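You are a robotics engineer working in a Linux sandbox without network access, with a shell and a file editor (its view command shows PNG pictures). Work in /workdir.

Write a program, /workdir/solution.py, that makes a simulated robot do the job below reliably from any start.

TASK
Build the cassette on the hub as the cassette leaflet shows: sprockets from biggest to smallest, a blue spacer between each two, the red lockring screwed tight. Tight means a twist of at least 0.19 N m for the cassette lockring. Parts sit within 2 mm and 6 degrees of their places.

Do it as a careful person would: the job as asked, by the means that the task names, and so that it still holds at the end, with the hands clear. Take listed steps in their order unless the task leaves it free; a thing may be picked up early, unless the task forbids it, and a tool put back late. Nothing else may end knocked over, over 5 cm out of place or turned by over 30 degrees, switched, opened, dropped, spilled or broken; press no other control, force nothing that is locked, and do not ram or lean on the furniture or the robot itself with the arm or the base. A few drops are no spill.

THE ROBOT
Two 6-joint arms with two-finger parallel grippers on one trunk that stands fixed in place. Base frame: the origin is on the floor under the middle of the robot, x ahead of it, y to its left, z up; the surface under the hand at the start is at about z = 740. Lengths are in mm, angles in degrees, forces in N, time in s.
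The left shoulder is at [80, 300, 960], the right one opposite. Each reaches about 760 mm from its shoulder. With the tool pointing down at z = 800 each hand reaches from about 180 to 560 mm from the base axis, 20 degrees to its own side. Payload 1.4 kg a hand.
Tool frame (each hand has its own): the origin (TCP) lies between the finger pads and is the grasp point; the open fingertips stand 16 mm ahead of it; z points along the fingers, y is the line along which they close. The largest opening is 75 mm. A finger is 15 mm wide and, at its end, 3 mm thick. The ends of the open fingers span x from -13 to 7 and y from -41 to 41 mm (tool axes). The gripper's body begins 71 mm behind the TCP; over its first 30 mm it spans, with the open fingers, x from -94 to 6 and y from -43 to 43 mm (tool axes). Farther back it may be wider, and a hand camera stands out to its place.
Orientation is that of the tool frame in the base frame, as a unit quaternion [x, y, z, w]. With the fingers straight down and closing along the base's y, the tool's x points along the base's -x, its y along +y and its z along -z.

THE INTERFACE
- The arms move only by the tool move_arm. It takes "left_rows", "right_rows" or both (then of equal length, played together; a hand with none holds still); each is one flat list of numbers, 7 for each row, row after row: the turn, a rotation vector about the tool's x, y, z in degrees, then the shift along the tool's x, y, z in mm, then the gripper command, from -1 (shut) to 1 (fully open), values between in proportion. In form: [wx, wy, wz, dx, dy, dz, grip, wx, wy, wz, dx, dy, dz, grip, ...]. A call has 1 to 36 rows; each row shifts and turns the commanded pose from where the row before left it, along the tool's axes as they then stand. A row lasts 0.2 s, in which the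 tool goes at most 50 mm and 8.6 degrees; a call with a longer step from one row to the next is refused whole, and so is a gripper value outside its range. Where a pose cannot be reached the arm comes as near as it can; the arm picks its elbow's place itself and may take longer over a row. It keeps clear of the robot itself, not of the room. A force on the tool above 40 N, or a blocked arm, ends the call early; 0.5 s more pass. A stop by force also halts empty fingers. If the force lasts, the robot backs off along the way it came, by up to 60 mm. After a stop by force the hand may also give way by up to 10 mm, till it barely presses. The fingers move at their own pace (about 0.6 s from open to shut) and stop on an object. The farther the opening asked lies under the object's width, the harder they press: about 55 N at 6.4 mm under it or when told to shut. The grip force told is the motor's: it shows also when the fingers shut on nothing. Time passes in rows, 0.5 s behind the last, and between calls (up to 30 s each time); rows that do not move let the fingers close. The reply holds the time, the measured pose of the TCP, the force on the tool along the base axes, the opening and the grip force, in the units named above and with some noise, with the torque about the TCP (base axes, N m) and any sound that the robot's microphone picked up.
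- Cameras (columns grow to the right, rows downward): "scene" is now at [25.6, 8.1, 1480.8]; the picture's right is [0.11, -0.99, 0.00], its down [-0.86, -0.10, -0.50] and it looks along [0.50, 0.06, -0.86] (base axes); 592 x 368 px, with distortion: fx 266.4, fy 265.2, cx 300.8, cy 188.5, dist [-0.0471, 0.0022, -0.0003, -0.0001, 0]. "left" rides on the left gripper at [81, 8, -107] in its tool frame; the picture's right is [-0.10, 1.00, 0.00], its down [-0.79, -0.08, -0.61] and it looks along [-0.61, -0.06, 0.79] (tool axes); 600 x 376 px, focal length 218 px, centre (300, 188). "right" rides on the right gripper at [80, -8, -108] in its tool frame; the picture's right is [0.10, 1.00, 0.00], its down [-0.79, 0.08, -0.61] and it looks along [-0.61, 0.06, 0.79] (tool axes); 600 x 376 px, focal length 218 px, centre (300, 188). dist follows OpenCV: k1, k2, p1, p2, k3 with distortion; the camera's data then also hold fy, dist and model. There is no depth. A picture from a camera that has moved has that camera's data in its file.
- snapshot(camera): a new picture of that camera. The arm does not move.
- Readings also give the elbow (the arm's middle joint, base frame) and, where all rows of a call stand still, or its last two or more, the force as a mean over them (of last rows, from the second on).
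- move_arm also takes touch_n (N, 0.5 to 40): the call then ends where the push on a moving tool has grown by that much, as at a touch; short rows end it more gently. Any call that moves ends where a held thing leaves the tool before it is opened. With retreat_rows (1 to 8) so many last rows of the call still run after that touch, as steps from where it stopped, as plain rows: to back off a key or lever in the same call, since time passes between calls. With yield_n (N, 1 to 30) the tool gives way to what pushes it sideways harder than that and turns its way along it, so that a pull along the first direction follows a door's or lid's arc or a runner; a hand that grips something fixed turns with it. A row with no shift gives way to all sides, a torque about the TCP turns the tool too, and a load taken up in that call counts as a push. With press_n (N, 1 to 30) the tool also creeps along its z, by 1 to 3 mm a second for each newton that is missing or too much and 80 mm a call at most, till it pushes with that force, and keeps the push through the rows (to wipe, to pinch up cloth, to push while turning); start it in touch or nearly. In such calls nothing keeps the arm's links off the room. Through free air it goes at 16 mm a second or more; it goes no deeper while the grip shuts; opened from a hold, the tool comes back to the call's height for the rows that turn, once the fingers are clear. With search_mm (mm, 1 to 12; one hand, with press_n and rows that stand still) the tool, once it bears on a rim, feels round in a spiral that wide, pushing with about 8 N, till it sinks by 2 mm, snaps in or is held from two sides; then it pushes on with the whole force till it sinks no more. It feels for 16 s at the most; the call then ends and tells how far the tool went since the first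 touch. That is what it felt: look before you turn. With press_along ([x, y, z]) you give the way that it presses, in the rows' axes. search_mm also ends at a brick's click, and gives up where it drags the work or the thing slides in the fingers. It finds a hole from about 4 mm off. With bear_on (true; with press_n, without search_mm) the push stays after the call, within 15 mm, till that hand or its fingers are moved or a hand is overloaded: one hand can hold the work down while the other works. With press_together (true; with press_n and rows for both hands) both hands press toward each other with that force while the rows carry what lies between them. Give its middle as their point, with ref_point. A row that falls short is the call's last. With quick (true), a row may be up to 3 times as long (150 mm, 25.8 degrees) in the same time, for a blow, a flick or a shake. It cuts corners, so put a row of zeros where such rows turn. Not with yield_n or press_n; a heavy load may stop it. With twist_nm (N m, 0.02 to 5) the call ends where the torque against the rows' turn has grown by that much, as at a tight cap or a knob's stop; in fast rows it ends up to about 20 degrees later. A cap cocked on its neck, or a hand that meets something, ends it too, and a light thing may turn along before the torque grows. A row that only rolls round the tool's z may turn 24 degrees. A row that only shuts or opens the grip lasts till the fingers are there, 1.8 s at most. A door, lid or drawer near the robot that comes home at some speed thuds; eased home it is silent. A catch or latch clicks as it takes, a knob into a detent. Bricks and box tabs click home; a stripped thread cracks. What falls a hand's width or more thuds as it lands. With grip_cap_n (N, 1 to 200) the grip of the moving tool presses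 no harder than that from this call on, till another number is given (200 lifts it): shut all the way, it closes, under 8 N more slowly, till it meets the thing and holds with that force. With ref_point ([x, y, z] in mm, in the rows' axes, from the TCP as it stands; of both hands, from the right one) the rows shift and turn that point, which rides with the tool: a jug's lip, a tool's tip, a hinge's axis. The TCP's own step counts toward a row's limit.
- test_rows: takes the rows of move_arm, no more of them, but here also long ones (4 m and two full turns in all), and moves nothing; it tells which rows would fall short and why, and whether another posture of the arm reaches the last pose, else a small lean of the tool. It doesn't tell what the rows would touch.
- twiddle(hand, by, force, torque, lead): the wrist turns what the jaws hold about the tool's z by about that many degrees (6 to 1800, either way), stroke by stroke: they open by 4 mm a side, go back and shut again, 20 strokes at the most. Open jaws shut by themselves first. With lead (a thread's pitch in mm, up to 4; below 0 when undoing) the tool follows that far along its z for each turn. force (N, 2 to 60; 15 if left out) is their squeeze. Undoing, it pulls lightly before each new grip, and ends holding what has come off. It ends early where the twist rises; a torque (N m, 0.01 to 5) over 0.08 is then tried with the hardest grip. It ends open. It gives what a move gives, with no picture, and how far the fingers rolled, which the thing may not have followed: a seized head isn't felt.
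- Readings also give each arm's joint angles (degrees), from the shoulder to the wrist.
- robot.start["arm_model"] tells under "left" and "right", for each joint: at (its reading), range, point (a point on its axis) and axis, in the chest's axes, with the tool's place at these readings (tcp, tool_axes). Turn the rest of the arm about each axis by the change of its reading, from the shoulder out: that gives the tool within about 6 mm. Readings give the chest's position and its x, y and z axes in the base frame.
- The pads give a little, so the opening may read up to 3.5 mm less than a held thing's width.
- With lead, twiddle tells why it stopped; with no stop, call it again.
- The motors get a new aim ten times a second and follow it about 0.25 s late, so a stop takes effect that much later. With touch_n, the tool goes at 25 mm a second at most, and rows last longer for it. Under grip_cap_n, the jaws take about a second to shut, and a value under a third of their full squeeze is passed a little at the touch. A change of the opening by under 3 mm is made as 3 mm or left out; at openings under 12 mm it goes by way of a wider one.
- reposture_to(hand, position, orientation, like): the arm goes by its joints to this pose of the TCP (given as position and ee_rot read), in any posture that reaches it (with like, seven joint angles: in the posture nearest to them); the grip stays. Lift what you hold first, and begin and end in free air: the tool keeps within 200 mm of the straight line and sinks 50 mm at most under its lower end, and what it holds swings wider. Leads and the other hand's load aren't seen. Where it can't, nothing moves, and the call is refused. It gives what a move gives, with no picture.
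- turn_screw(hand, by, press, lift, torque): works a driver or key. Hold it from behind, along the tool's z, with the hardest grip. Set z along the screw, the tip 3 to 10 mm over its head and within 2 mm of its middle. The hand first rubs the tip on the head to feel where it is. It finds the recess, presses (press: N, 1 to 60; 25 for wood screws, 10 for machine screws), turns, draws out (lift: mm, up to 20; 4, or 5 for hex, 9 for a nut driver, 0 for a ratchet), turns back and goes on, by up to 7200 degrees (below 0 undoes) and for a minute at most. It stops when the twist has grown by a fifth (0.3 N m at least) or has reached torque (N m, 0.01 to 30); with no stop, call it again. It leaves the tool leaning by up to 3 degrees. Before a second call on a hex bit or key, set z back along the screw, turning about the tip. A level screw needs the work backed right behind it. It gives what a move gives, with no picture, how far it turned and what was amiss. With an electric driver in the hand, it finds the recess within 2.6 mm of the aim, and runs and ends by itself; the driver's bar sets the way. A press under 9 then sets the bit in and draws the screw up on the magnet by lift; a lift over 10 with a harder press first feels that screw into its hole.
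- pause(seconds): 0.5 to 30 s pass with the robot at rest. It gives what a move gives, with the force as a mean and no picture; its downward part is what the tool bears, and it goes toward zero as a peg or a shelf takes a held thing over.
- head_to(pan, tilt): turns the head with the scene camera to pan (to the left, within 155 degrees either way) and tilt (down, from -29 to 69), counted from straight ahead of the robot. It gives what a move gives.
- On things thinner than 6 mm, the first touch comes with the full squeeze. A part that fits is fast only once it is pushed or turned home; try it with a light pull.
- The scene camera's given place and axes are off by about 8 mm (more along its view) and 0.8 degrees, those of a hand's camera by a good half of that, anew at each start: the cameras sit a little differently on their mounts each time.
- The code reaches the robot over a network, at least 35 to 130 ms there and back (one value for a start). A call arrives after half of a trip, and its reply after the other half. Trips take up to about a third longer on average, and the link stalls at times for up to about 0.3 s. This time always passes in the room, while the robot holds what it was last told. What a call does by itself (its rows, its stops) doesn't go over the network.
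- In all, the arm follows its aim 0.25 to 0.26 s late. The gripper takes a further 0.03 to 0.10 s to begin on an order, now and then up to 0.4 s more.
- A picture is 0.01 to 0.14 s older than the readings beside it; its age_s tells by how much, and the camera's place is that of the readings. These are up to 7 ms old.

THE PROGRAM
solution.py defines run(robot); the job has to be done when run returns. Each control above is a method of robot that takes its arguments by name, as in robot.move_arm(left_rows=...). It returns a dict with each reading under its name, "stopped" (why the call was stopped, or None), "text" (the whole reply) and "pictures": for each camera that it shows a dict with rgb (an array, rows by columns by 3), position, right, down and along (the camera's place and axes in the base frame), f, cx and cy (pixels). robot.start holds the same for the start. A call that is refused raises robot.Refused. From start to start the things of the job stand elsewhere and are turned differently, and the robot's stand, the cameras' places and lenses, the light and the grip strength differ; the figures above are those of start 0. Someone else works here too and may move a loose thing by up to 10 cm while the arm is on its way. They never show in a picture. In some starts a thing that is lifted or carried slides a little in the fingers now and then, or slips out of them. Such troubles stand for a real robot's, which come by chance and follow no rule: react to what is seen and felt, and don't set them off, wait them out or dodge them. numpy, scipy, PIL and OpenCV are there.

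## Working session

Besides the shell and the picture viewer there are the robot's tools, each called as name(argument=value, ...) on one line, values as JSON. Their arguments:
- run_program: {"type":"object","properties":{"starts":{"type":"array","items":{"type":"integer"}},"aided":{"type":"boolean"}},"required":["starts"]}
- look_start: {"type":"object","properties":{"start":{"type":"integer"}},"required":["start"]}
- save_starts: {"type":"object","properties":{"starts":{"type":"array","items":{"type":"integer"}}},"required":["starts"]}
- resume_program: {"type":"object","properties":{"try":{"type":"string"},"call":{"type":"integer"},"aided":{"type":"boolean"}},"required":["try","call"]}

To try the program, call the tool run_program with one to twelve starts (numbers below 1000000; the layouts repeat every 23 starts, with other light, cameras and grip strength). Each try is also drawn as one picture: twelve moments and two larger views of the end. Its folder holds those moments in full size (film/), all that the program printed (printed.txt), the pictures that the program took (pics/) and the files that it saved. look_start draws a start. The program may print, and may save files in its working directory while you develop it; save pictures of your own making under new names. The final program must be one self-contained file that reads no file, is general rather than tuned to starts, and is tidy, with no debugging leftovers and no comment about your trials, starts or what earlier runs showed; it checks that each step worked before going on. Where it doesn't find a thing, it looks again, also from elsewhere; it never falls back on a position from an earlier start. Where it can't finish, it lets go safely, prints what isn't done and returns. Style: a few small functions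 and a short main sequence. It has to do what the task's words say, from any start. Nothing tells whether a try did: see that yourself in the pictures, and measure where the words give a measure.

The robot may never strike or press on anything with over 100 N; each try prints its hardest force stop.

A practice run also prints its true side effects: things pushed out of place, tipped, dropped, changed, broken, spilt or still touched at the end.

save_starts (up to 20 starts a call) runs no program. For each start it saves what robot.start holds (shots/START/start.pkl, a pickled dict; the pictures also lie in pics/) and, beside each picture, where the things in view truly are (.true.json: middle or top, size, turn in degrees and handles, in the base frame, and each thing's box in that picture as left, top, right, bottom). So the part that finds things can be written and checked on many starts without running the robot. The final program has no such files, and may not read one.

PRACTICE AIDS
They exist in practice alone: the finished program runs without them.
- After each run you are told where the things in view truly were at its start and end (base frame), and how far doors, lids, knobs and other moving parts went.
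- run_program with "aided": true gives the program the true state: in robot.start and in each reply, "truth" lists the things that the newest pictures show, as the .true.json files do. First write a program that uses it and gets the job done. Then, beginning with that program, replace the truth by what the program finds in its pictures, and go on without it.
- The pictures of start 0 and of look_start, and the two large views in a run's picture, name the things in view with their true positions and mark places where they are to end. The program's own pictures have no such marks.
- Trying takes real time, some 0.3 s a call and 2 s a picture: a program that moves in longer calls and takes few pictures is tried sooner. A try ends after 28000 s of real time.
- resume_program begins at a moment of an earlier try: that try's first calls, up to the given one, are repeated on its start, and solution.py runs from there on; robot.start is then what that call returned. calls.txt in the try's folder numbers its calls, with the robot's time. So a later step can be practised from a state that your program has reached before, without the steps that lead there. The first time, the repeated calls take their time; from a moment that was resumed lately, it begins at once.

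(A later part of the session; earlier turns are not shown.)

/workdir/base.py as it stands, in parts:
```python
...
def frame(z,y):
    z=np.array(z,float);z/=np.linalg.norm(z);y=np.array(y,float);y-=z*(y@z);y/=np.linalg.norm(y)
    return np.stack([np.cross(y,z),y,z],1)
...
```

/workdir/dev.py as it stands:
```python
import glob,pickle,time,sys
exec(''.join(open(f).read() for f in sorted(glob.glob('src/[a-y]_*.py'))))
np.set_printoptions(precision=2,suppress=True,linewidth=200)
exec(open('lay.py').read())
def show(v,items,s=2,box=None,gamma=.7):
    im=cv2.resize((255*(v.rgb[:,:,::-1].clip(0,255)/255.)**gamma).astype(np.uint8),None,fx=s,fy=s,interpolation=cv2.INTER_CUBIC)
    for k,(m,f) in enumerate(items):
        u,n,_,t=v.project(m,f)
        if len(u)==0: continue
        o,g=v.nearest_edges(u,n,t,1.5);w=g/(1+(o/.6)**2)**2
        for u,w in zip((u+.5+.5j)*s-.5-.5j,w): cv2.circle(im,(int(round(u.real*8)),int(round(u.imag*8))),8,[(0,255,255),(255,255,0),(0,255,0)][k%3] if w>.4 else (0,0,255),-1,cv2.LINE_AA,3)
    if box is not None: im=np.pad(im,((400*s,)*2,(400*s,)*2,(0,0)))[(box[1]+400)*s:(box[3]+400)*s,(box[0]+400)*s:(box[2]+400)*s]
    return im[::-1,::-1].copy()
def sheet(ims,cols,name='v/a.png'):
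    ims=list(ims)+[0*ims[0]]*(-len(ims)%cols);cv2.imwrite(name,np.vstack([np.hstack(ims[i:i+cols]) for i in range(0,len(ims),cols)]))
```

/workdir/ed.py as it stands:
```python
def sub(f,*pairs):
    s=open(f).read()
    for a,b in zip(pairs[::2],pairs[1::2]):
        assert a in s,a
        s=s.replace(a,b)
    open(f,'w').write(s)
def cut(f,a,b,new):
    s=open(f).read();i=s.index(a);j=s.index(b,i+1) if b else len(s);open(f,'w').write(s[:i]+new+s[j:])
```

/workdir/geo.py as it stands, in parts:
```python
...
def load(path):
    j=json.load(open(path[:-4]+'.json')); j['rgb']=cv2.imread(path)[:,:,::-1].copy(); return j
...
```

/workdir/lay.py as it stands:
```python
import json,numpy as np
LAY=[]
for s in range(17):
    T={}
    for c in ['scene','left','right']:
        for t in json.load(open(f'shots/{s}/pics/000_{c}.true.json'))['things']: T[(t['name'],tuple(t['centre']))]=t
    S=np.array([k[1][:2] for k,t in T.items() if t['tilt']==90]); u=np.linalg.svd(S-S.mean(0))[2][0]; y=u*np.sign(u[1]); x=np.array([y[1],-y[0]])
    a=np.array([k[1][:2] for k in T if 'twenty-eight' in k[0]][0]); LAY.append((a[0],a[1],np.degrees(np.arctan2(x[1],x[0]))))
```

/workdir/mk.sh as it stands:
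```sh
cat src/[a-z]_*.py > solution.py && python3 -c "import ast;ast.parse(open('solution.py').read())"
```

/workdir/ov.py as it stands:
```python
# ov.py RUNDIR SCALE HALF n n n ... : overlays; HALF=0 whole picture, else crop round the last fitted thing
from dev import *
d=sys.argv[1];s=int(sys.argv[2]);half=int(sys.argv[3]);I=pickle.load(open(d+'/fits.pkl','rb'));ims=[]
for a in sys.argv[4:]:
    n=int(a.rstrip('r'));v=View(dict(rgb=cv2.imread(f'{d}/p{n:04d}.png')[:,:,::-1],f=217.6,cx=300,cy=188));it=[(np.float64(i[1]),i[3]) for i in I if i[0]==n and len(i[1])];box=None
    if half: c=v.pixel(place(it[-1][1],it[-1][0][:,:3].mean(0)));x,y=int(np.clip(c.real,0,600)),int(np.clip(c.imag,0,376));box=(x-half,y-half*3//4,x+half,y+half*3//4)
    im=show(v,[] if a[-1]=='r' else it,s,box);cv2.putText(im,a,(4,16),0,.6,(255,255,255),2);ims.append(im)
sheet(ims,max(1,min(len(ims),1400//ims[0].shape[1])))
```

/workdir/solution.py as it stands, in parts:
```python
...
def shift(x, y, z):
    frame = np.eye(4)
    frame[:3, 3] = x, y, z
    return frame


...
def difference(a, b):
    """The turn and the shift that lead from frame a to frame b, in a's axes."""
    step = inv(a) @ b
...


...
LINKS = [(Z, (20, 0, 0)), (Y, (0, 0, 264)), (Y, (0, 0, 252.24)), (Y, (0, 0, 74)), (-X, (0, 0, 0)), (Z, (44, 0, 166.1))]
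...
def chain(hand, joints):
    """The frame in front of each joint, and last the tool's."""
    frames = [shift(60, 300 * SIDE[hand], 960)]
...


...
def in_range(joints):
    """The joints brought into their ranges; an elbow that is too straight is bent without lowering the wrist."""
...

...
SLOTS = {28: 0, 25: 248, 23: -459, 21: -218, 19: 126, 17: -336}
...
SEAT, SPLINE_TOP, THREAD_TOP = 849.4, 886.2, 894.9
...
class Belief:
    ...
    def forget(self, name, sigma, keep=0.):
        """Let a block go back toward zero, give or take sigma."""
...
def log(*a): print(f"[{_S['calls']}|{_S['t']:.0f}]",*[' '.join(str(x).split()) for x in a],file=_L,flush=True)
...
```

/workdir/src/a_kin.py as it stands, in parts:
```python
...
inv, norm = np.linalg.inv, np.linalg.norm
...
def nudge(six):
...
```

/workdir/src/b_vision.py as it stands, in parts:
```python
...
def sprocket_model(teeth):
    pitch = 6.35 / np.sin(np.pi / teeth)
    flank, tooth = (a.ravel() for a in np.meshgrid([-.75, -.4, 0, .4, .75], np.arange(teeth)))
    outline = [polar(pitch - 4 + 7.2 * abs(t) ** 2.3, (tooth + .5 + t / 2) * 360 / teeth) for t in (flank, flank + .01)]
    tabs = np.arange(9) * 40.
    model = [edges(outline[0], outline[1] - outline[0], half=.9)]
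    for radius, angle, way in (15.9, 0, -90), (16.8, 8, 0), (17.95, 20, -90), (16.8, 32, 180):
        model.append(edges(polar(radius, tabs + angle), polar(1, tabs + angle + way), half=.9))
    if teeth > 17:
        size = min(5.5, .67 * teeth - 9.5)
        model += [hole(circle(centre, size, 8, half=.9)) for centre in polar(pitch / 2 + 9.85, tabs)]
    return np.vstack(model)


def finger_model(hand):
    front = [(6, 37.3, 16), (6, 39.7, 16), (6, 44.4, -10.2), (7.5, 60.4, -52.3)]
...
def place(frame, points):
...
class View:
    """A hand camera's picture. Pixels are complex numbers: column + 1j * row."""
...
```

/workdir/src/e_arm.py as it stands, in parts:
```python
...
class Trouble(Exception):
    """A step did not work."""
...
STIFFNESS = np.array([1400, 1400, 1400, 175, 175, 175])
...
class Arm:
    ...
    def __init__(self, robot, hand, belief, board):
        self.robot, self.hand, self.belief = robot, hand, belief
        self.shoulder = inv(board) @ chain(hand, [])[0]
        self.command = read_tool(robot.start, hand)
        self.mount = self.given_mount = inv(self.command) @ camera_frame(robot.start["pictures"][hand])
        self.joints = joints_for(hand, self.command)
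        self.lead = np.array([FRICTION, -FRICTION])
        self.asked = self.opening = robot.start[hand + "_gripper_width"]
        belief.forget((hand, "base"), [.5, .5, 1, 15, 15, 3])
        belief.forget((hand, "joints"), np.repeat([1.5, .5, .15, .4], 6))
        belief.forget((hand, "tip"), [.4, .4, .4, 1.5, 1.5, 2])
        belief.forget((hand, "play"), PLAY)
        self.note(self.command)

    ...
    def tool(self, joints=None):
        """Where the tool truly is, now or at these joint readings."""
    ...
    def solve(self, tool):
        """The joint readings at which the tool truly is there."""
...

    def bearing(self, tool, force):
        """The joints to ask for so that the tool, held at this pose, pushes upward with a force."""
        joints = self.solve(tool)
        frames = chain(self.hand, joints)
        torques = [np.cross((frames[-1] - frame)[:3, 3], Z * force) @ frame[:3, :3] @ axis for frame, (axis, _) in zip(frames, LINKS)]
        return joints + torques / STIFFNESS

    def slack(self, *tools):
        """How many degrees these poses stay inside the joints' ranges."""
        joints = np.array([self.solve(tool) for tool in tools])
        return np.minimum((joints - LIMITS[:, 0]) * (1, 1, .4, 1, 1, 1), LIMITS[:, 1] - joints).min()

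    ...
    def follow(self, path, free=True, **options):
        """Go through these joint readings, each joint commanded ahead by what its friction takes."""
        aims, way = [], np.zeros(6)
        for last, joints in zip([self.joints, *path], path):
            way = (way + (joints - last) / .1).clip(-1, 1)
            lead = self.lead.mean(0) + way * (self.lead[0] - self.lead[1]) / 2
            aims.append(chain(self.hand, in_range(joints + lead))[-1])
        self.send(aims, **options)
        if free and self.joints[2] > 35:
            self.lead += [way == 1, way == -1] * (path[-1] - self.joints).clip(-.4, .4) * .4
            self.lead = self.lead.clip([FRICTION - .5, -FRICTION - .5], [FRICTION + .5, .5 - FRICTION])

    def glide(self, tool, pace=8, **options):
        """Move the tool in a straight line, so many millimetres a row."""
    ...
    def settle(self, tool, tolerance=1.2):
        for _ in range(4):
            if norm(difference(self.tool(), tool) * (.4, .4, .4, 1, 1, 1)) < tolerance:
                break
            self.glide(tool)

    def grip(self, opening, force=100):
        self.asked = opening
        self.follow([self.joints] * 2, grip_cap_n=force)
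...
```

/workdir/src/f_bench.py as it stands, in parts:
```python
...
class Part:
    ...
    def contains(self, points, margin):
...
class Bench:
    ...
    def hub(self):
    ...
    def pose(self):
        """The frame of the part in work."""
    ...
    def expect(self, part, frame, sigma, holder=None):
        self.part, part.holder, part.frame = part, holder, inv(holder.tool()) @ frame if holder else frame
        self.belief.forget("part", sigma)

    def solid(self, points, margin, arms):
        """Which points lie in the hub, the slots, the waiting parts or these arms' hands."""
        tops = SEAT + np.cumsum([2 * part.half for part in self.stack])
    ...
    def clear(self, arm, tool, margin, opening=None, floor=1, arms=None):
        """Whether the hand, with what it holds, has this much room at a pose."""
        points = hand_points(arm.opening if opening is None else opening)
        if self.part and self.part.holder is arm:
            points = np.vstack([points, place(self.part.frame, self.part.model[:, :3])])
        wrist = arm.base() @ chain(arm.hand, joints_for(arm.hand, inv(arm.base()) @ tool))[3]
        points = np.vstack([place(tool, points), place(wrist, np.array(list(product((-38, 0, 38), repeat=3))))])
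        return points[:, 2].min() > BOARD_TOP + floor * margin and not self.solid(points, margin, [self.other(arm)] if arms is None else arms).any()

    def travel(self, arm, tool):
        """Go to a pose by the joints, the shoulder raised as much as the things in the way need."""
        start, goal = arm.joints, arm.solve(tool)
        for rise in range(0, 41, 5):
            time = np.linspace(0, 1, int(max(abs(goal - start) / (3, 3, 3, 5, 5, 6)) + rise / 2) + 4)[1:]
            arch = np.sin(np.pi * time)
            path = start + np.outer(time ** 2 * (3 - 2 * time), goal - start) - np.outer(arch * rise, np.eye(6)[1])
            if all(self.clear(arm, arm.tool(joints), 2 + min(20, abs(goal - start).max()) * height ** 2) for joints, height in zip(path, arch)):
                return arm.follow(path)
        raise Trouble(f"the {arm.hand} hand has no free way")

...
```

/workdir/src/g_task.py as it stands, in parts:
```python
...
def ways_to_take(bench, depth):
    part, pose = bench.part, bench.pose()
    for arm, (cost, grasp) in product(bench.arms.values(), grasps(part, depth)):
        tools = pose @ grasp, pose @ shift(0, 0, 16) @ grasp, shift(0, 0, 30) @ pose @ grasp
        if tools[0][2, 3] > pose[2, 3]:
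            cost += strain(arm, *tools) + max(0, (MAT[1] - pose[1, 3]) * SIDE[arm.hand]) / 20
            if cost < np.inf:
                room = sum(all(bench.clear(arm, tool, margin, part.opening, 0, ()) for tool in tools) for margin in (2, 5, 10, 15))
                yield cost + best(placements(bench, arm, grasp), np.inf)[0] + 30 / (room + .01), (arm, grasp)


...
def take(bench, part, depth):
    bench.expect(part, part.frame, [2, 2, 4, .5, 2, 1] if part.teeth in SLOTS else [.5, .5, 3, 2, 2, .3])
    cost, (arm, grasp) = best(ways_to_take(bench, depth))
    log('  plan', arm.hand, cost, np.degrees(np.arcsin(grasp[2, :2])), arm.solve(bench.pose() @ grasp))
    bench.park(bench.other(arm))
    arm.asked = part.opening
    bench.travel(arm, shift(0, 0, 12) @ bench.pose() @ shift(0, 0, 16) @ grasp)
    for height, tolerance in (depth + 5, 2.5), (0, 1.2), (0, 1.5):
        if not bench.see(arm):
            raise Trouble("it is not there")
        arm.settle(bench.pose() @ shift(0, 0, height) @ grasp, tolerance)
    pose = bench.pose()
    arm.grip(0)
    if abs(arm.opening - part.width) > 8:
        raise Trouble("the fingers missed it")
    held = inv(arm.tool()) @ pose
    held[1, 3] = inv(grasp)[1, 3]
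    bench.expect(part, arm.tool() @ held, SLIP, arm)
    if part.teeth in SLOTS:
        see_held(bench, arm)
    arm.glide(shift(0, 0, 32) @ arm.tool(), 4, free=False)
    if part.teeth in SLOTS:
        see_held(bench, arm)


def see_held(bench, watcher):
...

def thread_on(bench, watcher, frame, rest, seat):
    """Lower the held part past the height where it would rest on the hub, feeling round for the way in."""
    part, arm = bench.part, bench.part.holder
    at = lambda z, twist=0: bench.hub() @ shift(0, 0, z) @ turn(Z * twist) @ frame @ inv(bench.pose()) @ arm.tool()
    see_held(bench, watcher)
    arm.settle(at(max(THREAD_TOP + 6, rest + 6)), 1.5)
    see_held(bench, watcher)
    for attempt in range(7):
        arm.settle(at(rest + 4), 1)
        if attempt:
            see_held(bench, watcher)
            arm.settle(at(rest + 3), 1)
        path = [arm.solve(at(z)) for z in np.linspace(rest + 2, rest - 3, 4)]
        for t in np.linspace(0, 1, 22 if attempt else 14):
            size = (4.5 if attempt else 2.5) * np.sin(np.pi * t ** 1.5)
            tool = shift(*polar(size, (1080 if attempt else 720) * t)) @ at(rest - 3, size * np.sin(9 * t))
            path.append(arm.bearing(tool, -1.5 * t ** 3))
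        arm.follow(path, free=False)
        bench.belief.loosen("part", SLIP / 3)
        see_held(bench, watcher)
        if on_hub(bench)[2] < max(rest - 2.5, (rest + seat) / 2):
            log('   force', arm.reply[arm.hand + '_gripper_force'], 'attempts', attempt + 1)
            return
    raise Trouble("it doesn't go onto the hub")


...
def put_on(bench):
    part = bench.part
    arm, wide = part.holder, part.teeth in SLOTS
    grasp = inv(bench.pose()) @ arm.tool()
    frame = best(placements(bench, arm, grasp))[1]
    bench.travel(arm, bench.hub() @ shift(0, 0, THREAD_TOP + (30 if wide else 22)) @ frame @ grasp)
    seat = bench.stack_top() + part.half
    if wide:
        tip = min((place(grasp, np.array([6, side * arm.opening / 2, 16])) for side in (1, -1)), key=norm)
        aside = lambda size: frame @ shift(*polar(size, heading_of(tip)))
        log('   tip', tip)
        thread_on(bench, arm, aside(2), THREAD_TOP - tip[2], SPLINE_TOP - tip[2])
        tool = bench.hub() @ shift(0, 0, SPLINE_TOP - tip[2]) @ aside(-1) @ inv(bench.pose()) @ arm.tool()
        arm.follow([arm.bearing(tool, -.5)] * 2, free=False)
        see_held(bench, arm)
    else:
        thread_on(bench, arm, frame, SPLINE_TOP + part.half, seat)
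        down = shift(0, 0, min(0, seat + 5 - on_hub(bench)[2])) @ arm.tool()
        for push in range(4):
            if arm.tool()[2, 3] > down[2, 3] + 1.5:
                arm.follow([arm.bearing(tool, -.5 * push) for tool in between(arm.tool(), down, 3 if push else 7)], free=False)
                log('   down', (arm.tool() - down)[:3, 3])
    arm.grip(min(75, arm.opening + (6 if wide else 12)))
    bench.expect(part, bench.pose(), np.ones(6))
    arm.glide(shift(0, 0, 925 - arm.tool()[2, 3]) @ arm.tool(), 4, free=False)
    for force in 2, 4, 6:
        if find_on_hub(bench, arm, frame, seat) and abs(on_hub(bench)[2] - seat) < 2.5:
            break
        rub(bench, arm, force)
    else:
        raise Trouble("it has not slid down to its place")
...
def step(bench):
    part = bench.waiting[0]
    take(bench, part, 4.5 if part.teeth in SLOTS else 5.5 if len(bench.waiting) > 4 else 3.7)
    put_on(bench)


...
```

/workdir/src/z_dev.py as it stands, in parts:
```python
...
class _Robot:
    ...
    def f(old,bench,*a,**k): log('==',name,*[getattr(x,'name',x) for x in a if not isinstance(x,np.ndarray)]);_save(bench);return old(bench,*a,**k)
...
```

View /workdir/v/a.png

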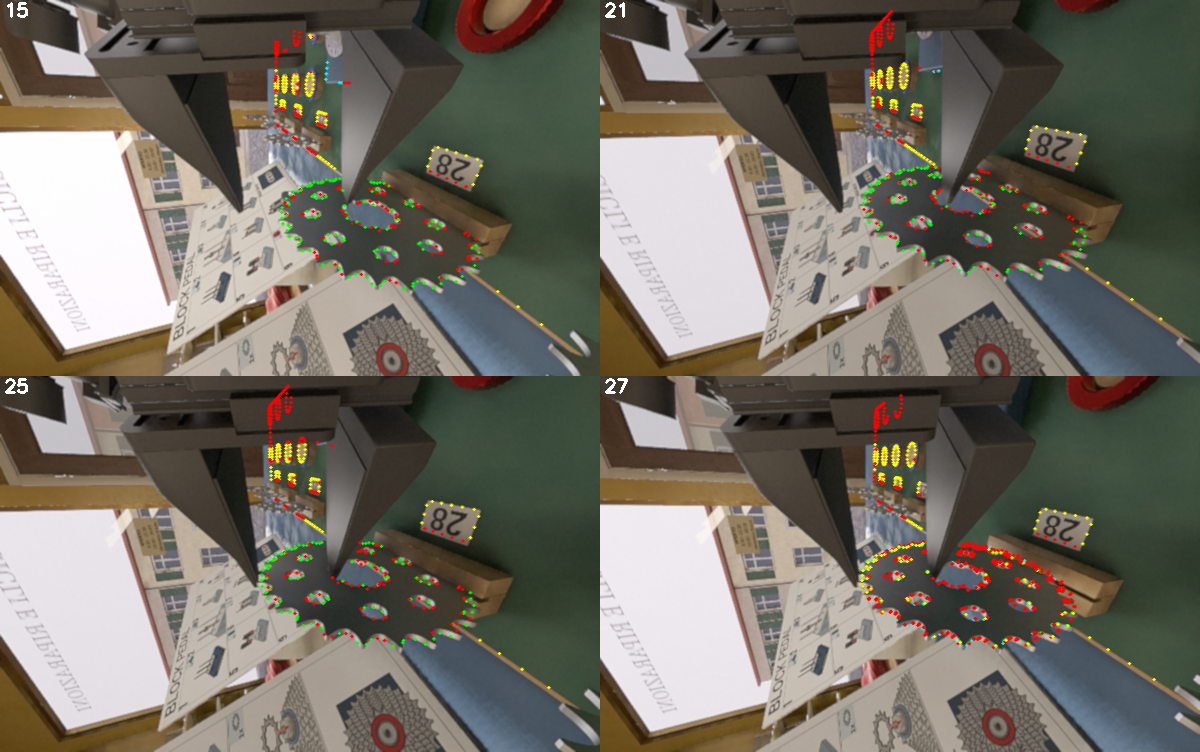

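```bash
cd /workdir && cat tr.py; python3 tr.py runs/018_start7 13 20; python3 tr.py runs/018_start4 13 28; python3 tr.py runs/018_start0 13 28; python3 ov.py runs/018_start4 3 110 25r 27r; cp v/a.png v/b.png;  python3 ov.py runs/018_start7 1 0 15 20; python3 -c "
import cv2,numpy as np
a=cv2.imread('v/a.png');b=cv2.imread('v/b.png');cv2.imwrite('v/a.png',np.vstack([np.pad(a,((0,0),(0,b.shape[1]-a.shape[1]),(0,0))),b]))"
```

```text
# tr.py RUNDIR from to : per-move trace
from dev import *
T=pickle.load(open(sys.argv[1]+'/trace.pkl','rb'));a,b=(int(x) for x in sys.argv[2:4])
np.set_printoptions(precision=1)
s=lambda x:' '.join(str(np.array(x)).split())
for e in T:
    if a<=e['call']<=b: print(e['call'],e['hand'][0],'q',s(e['q']),'cmd-q',s(e['cmd']-e['q']),'tcp',s(e['tool'][:3,3]),'f',s(e['f']),'m',e['m'],'w',e['w'],e['g'])
13 r q [ 7.5 0.7 99.1 66.6 -1.3 6.4] cmd-q [ 0.1 -1. 0.8 0.1 0.5 -0.3] tcp [-291.3 -287.6 939.8] f [ 4.9 -0.9 1.1] m [-0.02, -0.06, 0.02] w 75.0 0.0
14 l q [-35.5 49.2 101.6 -62.9 15.5 97.5] cmd-q [-0.8 2.6 0.7 5.6 -0.8 -0.9] tcp [-17.9 -1. 906.3] f [-0.3 2.2 8.6] m [0.05, 0.08, -0.04] w 60.6 0.1
16 l q [-35.9 50.9 100. -64.1 16.6 97.8] cmd-q [-0.8 3.1 -0. 7.9 -2.8 -1.5] tcp [-10.9 -3.6 903.3] f [-7.9 5.6 11. ] m [0.15, 0.26, -0.02] w 60.4 0.1
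17 l q [-35.9 51.1 99.9 -64.6 16.4 97.6] cmd-q [-0.8 3. 0.6 8.5 -2.9 -1.6] tcp [-11.2 -4.7 903.3] f [-4.1 4.2 9.7] m [0.06, 0.01, 0.0] w 60.4 0.1
18 l q [-36. 51.4 99.7 -64.9 16.3 97.7] cmd-q [-0.8 3. 0.9 9. -2.8 -1.8] tcp [-11.4 -6.2 903.3] f [-6.7 6.7 10.8] m [0.09, 0.07, -0.01] w 60.4 0.1
19 l q [-36. 51.4 99.8 -65.2 16. 97.7] cmd-q [-0.9 2.9 1. 9.5 -2.7 -1.8] tcp [-11.4 -6.6 903.8] f [0.1 2.3 6.9] m [0.02, -0.05, 0.15] w 60.4 0.0
13 r q [ -0.3 -0.6 100.5 65.1 1.9 -1.9] cmd-q [-0.3 -0.7 -0.7 0.5 0.5 -0.6] tcp [-202.1 -403.4 938.1] f [-1.3 -0.2 -4.4] m [-0.05, -0.08, -0.06] w 74.9 0.1
14 l q [-28.3 46.5 116.9 -61.2 0.6 96.9] cmd-q [-0.1 0.7 0.5 -0.4 -0.7 0.5] tcp [-25.7 -5.3 862.9] f [0.6 0.1 2.4] m [0.01, 0.11, 0.03] w 60.8 0.1
16 l q [-28.1 50.1 114.8 -63. -0.1 97.5] cmd-q [ 0.2 0.6 -0.4 -0.5 -0.8 0.2] tcp [-20.7 -5.5 848.5] f [-3.5 0.6 3.7] m [0.0, 0.1, 0.03] w 60.8 0.1
18 l q [-27.2 50.6 112.6 -61.4 -1.1 97.1] cmd-q [ 0.3 0.8 -0.4 0.5 -0.7 -0.2] tcp [-10.8 -5.5 849.8] f [-1.8 0.1 2.5] m [0.02, -0.04, 0.07] w 60.8 0.1
19 l q [-27.4 50.6 112.6 -61.3 -0.9 97.3] cmd-q [ 0.2 0.8 0.1 -0.3 -0.2 0.4] tcp [-11.7 -7.3 848.7] f [0. 0.5 3.1] m [-0.11, -0.01, -0.03] w 60.8 0.1
20 l q [-27.1 50.8 112.6 -61.8 -1.4 97.3] cmd-q [ 0.2 0.6 0.1 -0. -0.3 0.1] tcp [-11. -6.2 849.5] f [-0.2 -0.9 2.6] m [0.02, 0.05, 0.06] w 60.8 0.0
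22 l q [-27. 50.8 112.6 -61.4 -1. 97.1] cmd-q [ 0.1 -0.7 0.2 0.4 0.4 -0.2] tcp [-10.6 -4.4 847.7] f [ 0.9 -1.2 -3.2] m [-0.02, -0.08, -0.03] w 60.8 0.0
23 l q [-27.2 50.7 112.6 -61.3 -1.2 97.3] cmd-q [-0.1 -0.3 0.1 -0.3 -0.2 0.4] tcp [-11.4 -6.8 848.3] f [ 1. 0.1 -2.7] m [-0.04, -0.02, 0.03] w 60.8 0.1
24 l q [-27.2 50.8 112.7 -61.8 -0.8 97.7] cmd-q [-0. -0. -0.2 0.7 -0.4 -0.3] tcp [-11.5 -5.2 849.4] f [-1. 0.3 0.5] m [0.04, 0.02, -0.03] w 42.5 53.0
26 l q [-27.1 44.5 114.7 -55.4 -0.9 97.6] cmd-q [-0. -1.3 0.1 -0.7 -0.1 0.2] tcp [-13.5 -3.1 868.8] f [ 2.6 -0.7 -6.1] m [0.05, 0.11, -0.03] w 42.5 51.8
13 r q [ 5. 1.7 98. 67.4 -0.1 0.8] cmd-q [ 0.2 -0.4 -0.7 0.3 0.7 -0.1] tcp [-240.6 -407.6 939.8] f [-0.1 -0.4 -2.2] m [-0.01, -0.1, -0.06] w 75.1 0.0
14 l q [-28.5 37.3 125.9 -57.6 7.8 104. ] cmd-q [-0.3 0.8 0.4 -0.7 0.2 0.6] tcp [-24.1 -12. 861.2] f [0.4 1.5 4.5] m [-0.01, 0.1, 0.02] w 60.9 0.1
16 l q [-28.2 40.5 124.9 -59.8 8.5 105. ] cmd-q [ 0.2 1. -0.7 -0.9 0.6 0.7] tcp [-20.6 -10.9 847.1] f [-2.8 0.4 4.4] m [0.01, 0.11, 0.01] w 60.9 0.2
18 l q [-27. 41.4 122.6 -59. 7.7 105.7] cmd-q [ 0.2 0.7 -0.7 0.9 0.1 0.4] tcp [ -9.8 -10.4 847.7] f [-4.3 2. 1.1] m [0.01, -0.12, -0.04] w 60.9 0.0
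19 l q [-27.3 41.4 122.4 -58.7 7.9 105.5] cmd-q [-0.2 -0.4 -0.6 0.8 0.5 -0.3] tcp [ -9.9 -11.9 847.5] f [-1. 0.7 -2.1] m [0.02, -0.07, -0.04] w 60.9 0.0
21 l q [-27.7 41.4 122.9 -59.6 9.1 105.9] cmd-q [ 0.3 0.2 -0.5 0.8 -1. -0.3] tcp [-11.6 -10.2 849.5] f [-4.9 0.9 2.3] m [0.12, 0.39, 0.13] w 42.3 54.6
23 l q [-28. 34.8 124. -53.7 8.5 105.4] cmd-q [ 0.2 -1.9 0.3 1.7 1.1 0.4] tcp [-14.7 -16.2 873.2] f [ 0. 0.5 -1.2] m [-0.02, -0.02, -0.03] w 0.0 40.8
```

View /workdir/v/a.png

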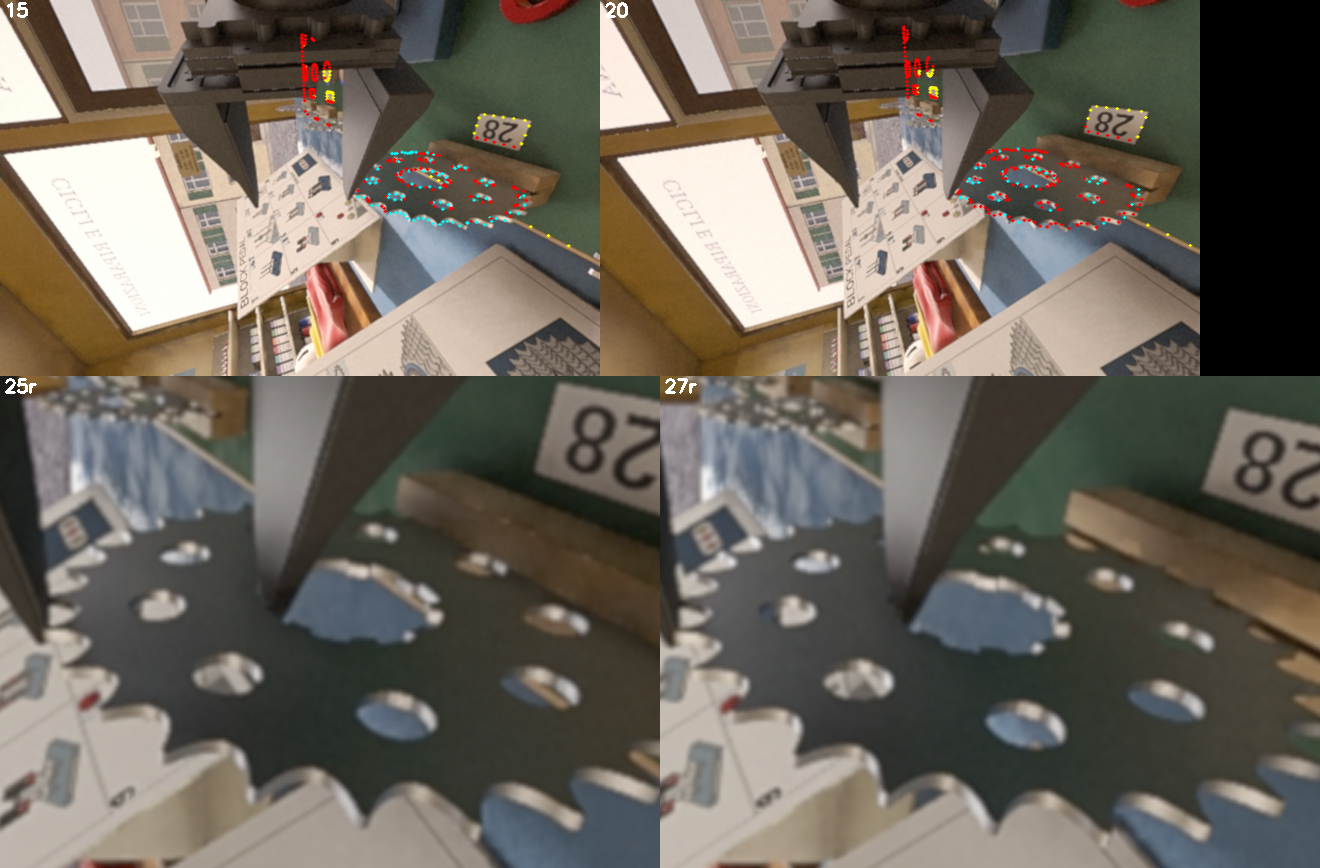

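```bash
cd /workdir && cat > x.py <<'E'
from dev import *
d='runs/018_start4';I=pickle.load(open(d+'/fits.pkl','rb'))
ims=[]
for n in 25,27:
    v=View(dict(rgb=cv2.imread(f'{d}/p{n:04d}.png')[:,:,::-1],f=217.6,cx=300,cy=188))
    it=[i for i in I if i[0]==n][-1];m=np.float64(it[1]);f=it[2]
    for sg in ([3,3,3,1,1,1],[7,7,3,2,2,2],[7,7,7,4,4,4]):
        fit=v.fit(m,f,np.diag(np.square(sg)));print(n,sg,fit.share,fit.nudge)
    ims.append(show(v,[(m,f@nudge(fit.nudge))],3,(110,80,340,230)))
sheet(ims,2)
E
python3 x.py
```

```text
25 [3, 3, 3, 1, 1, 1] 0.4468338496181585 [-0.04 -0.92  1.92  0.63  1.28 -0.29]
25 [7, 7, 3, 2, 2, 2] 0.4430249625458808 [-0.03 -0.93  1.92  0.66  1.32 -0.31]
25 [7, 7, 7, 4, 4, 4] 0.4386182230767759 [-0.04 -0.94  1.91  0.66  1.31 -0.31]
27 [3, 3, 3, 1, 1, 1] 0.2708806178192787 [-0.93  1.47  0.42 -0.09 -0.77 -0.59]
27 [7, 7, 3, 2, 2, 2] 0.2746511805473822 [-0.91  1.5   0.48  0.01 -0.56 -0.72]
27 [7, 7, 7, 4, 4, 4] 0.279280895251214 [-0.92  1.48  0.45 -0.03 -0.65 -0.67]
```

View /workdir/v/a.png

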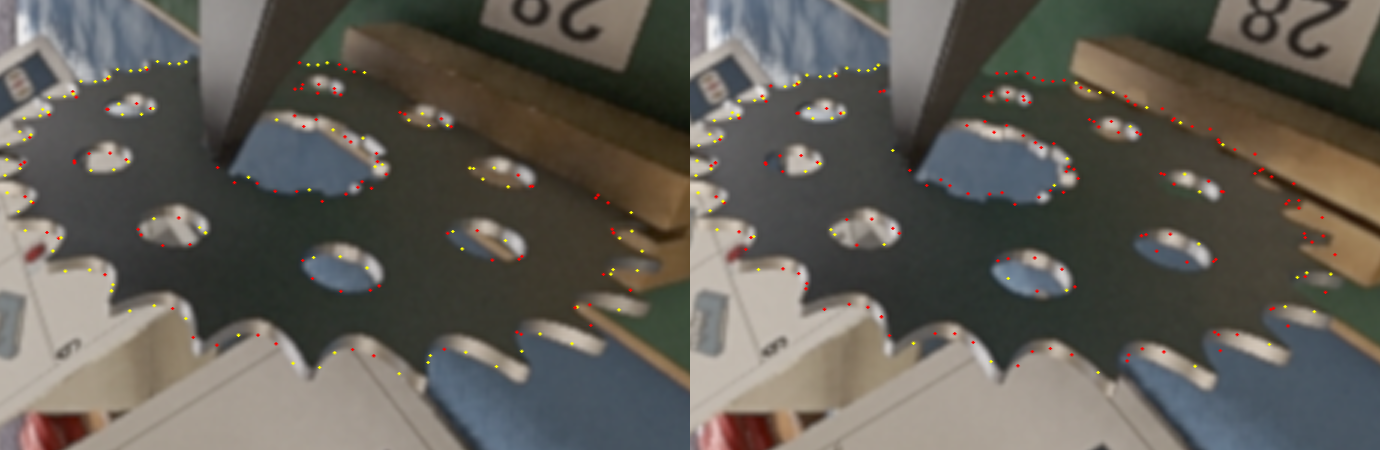

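```bash
cd /workdir && cat > x.py <<'E'
from dev import *
import collections
R=collections.defaultdict(list)
for d in sorted(glob.glob('runs/01[478]_*')):
    I=pickle.load(open(d+'/fits.pkl','rb'));seen=set()
    its=[i for i in I if len(i[1]) and abs(i[1][0,6]-.9)<1e-3]
    for it in its[::1 if '014' not in d else 3]:
        n=it[0]
        if n in seen: continue
        seen.add(n)
        v=View(dict(rgb=cv2.imread(f'{d}/p{n:04d}.png')[:,:,::-1],f=217.6,cx=300,cy=188))
        m=np.float64(it[1]);f=it[3];eye=inv(f)[:3,3];el=np.degrees(np.arcsin(eye[2]/norm(eye)))
        m2=m.copy();m2[:,2]+=.9*np.sign(eye[2]);m2[:,6]=0
        sp=np.diag(np.square([3,3,3,2,2,2.]))
        a,b=v.fit(m,f,sp),v.fit(m2,f,sp);r=norm(m[:,:2],axis=1).max()
        R[(r>36,int(abs(el)//15*15))].append((a.share,b.share,*(b.nudge-a.nudge)))
        if '018' in d: print(d,n,'el %.0f'%el,'%.2f %.2f'%(a.share,b.share),b.nudge)
for k in sorted(R): print(k,len(R[k]),np.mean(R[k],0),np.min(R[k],0)[:2])
E
python3 x.py
```

```text
runs/018_start0 15 el 30 0.31 0.60 [ 0.54  0.03  0.41 -0.4   0.13 -1.35]
runs/018_start0 17 el 30 0.32 0.64 [ 0.5   0.02  0.37 -0.5   0.02 -1.22]
runs/018_start0 20 el 27 0.31 0.64 [ 0.46  0.12  0.47 -0.7  -0.08 -1.19]
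runs/018_start0 22 el 27 0.33 0.60 [ 0.91  0.26  0.9  -1.41 -0.13 -0.53]
runs/018_start4 15 el 29 0.45 0.61 [ 0.06  0.09  0.17  0.34  0.38 -0.16]
runs/018_start4 17 el 30 0.45 0.64 [ 0.07  0.06  0.16  0.33  0.4  -0.18]
runs/018_start4 21 el 25 0.43 0.60 [-0.    0.04  0.11  0.32  0.4  -0.11]
runs/018_start4 25 el 26 0.44 0.61 [ 0.02  0.09  0.13  0.36  0.42 -0.16]
runs/018_start4 27 el 26 0.27 0.57 [ 0.08  2.12  0.44  0.35  0.85 -1.89]
runs/018_start7 15 el 24 0.40 0.52 [ 0.03 -0.12 -0.01  0.64  0.37 -0.14]
runs/018_start7 20 el 25 0.38 0.53 [-0.21 -1.93 -3.    1.93  2.06 -1.14]
(np.False_, 30) 7 [ 0.42  0.57 -0.32 -1.07  0.06 -1.16  0.24  0.29] [0.36 0.48]
(np.False_, 45) 10 [ 0.58  0.61 -0.05  1.15 -0.01  1.09  0.13  0.62] [0.56 0.57]
(np.True_, 15) 10 [ 0.38  0.59  0.36  0.1   0.24 -0.04  0.34 -0.45] [0.27 0.52]
(np.True_, 30) 4 [ 0.43  0.61  0.45 -0.03  0.15  0.02 -0.21 -0.2 ] [0.32 0.51]
(np.True_, 45) 24 [ 0.54  0.59  0.08  0.27  0.04  0.35 -0.07  0.04] [0.33 0.35]
(np.True_, 60) 6 [ 0.59  0.6  -0.09 -0.24 -0.04 -0.3  -0.01  0.03] [0.54 0.56]
```

```bash
cd /workdir
cat > x.py <<'E'
from ed import *
sub('src/b_vision.py','outline[0], half=.9)','outline[0])','angle + way), half=.9)','angle + way))','size, 8, half=.9)','size, 8)','''    return np.vstack(model)


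def finger''','''    return np.vstack(model) + .9 * np.eye(8)[2]


def finger''')
cut('src/e_arm.py','    def bearing','    def slack','''    def give(self, joints, force):
        """How far the joints give under a downward force on the tool."""
        frames = chain(self.hand, joints)
        torques = [np.cross((frames[-1] - frame)[:3, 3], Z * force) @ frame[:3, :3] @ axis for frame, (axis, _) in zip(frames, LINKS)]
        return torques / STIFFNESS

    def bearing(self, tool, force):
        """The joints to ask for so that the tool, held at this pose, pushes upward with a force."""
        joints = self.solve(tool)
        return joints + self.give(joints, force)

''')
sub('src/e_arm.py','in_range(joints + lead)','in_range(joints + lead + self.give(joints, self.weight))','''        self.asked = self.opening''','''        self.weight = 0
        self.asked = self.opening''','''            self.glide(tool)
''','''            self.glide(tool)
            if norm(difference(self.tool(), tool)[3:]) > 12:
                raise Trouble(f"the {self.hand} hand is held up")
''')
sub('src/f_bench.py','''        self.belief.forget("part", sigma)
''','''        self.belief.forget("part", sigma)
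        for arm in self.arms.values():
            arm.weight = (part.radius ** 2 - 17 ** 2) / 2500 * (arm is holder)
''','''            if all(self.clear(arm, arm.tool(joints), 2 + min(20, abs(goal - start).max()) * height ** 2) for joints, height in zip(path, arch)):
''','''            if all(self.clear(arm, arm.tool(joints), 2 + min(20, abs(goal - start).max()) * height ** 2) for joints, height in zip(path, arch)):
''','''        return points[:, 2].min()''','''        if arms is None and self.part and not self.part.holder and self.part.contains(place(inv(self.pose()), points), margin).any():
            return False
        return points[:, 2].min()''')
f='src/g_task.py'
sub(f,'pose @ shift(0, 0, 16) @ grasp, shift(0, 0, 30) @ pose @ grasp','pose @ shift(0, 0, depth + 5) @ grasp, shift(0, 0, 15) @ pose @ shift(0, 0, 3.5 * depth) @ grasp','shift(0, 0, 12) @ bench.pose() @ shift(0, 0, 16) @ grasp','shift(0, 0, 15) @ bench.pose() @ shift(0, 0, 3.5 * depth) @ grasp','4.5 if part.teeth in SLOTS','8 if part.teeth in SLOTS')
cut(f,"        aside = lambda","    else:\n        thread_on",'''        log('   tip', tip)
        for gap, tolerance in (8, 1.5), (2, 1), (1, 1):
            see_held(bench, arm)
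            arm.settle(bench.hub() @ shift(0, 0, THREAD_TOP - tip[2] + gap) @ frame @ inv(bench.pose()) @ arm.tool(), tolerance)
        see_held(bench, arm)
''')
sub(f,"(6 if wide else 12)","12")
E
python3 x.py && sh mk.sh && echo "_MODES={0:'stand',7:'stand',4:'stand'}" >> solution.py
```

```text
(no output)
```

run_program(starts=[0,7])

```text
start 0: the program ran to its end; ended at 141 s after 88 calls; force stops 0; side effects: none; picture: runs/019_start0/film.png
truly, at the start (base frame, mm): twenty-eight tooth sprocket middle [548.0, 152.0, 811.0], turned -85.0 degrees; cassette spacer middle [494.0, -98.0, 763.0], turned -85.0 degrees; twenty-five tooth sprocket middle [527.0, 400.0, 805.0], turned -85.0 degrees; cassette spacer middle [500.0, -173.0, 763.0], turned -85.0 degrees; twenty-three tooth sprocket middle [588.0, -305.0, 801.0], turned -85.0 degrees; cassette spacer middle [506.0, -247.0, 763.0], turned -85.0 degrees; twenty-one tooth sprocket middle [567.0, -65.0, 797.0], turned -85.0 degrees; cassette spacer middle [513.0, -322.0, 763.0], turned -85.0 degrees; nineteen tooth sprocket middle [537.0, 278.0, 793.0], turned -85.0 degrees; cassette spacer middle [419.0, -104.0, 763.0], turned -85.0 degrees; seventeen tooth sprocket middle [577.0, -182.0, 789.0], turned -85.0 degrees; cassette spacer middle [425.0, -179.0, 763.0], turned -85.0 degrees; fifteen tooth sprocket middle [420.0, 316.0, 763.0], turned 20.0 degrees; cassette spacer middle [432.0, -254.0, 763.0], turned -85.0 degrees; fourteen tooth sprocket middle [412.0, 408.0, 763.0], turned 13.0 degrees; cassette spacer middle [438.0, -328.0, 763.0], turned -85.0 degrees
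truly, at the end (base frame, mm): twenty-eight tooth sprocket middle [432.0, 28.0, 850.0], turned -85.0 degrees; cassette spacer middle [493.0, -98.0, 763.0], turned -85.0 degrees; twenty-five tooth sprocket middle [433.0, 26.0, 888.0], turned 40.0 degrees; cassette spacer middle [500.0, -173.0, 763.0], turned -85.0 degrees; twenty-three tooth sprocket middle [588.0, -305.0, 801.0], turned -85.0 degrees; cassette spacer middle [506.0, -247.0, 763.0], turned -85.0 degrees; twenty-one tooth sprocket middle [567.0, -65.0, 797.0], turned -85.0 degrees; cassette spacer middle [513.0, -322.0, 763.0], turned -85.0 degrees; nineteen tooth sprocket middle [537.0, 278.0, 793.0], turned -85.0 degrees; cassette spacer middle [419.0, -104.0, 763.0], turned -85.0 degrees; seventeen tooth sprocket middle [577.0, -182.0, 789.0], turned -85.0 degrees; cassette spacer middle [425.0, -179.0, 763.0], turned -85.0 degrees; cassette spacer middle [432.0, -254.0, 763.0], turned -85.0 degrees; cassette spacer middle [438.0, -328.0, 763.0], turned -85.0 degrees; thirteen tooth sprocket middle [427.0, 226.0, 763.0], turned 6.0 degrees; cassette lockring middle [434.0, 147.0, 761.0], turned -85.0 degrees

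start 7: the program ran to its end; ended at 108 s after 64 calls; force stops 0; side effects: none; picture: runs/019_start7/film.png
truly, at the start (base frame, mm): twenty-eight tooth sprocket middle [603.0, 51.0, 811.0], turned -85.0 degrees; cassette spacer middle [550.0, -199.0, 763.0], turned -85.0 degrees; twenty-five tooth sprocket middle [580.0, 298.0, 805.0], turned -85.0 degrees; cassette spacer middle [557.0, -274.0, 763.0], turned -85.0 degrees; twenty-three tooth sprocket middle [646.0, -406.0, 801.0], turned -85.0 degrees; cassette spacer middle [564.0, -349.0, 763.0], turned -85.0 degrees; twenty-one tooth sprocket middle [623.0, -166.0, 797.0], turned -85.0 degrees; cassette spacer middle [571.0, -423.0, 763.0], turned -85.0 degrees; nineteen tooth sprocket middle [591.0, 177.0, 793.0], turned -85.0 degrees; cassette spacer middle [475.0, -206.0, 763.0], turned -85.0 degrees; seventeen tooth sprocket middle [634.0, -283.0, 789.0], turned -85.0 degrees; cassette spacer middle [482.0, -281.0, 763.0], turned -85.0 degrees; fifteen tooth sprocket middle [474.0, 214.0, 763.0], turned 20.0 degrees; cassette spacer middle [489.0, -356.0, 763.0], turned -85.0 degrees; fourteen tooth sprocket middle [465.0, 305.0, 763.0], turned 13.0 degrees; cassette spacer middle [496.0, -430.0, 763.0], turned -85.0 degrees
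truly, at the end (base frame, mm): twenty-eight tooth sprocket middle [491.0, -75.0, 888.0], turned -93.0 degrees; cassette spacer middle [550.0, -199.0, 763.0], turned -85.0 degrees; twenty-five tooth sprocket middle [580.0, 298.0, 805.0], turned -85.0 degrees; cassette spacer middle [557.0, -274.0, 763.0], turned -85.0 degrees; twenty-three tooth sprocket middle [646.0, -406.0, 801.0], turned -85.0 degrees; cassette spacer middle [564.0, -349.0, 763.0], turned -85.0 degrees; twenty-one tooth sprocket middle [623.0, -166.0, 797.0], turned -85.0 degrees; cassette spacer middle [571.0, -423.0, 763.0], turned -85.0 degrees; nineteen tooth sprocket middle [591.0, 177.0, 793.0], turned -85.0 degrees; cassette spacer middle [475.0, -206.0, 763.0], turned -85.0 degrees; seventeen tooth sprocket middle [634.0, -283.0, 789.0], turned -85.0 degrees; cassette spacer middle [482.0, -281.0, 763.0], turned -85.0 degrees; fifteen tooth sprocket middle [474.0, 214.0, 763.0], turned 20.0 degrees; cassette spacer middle [489.0, -356.0, 763.0], turned -85.0 degrees; fourteen tooth sprocket middle [465.0, 305.0, 763.0], turned 13.0 degrees; cassette spacer middle [496.0, -430.0, 763.0], turned -85.0 degrees
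```

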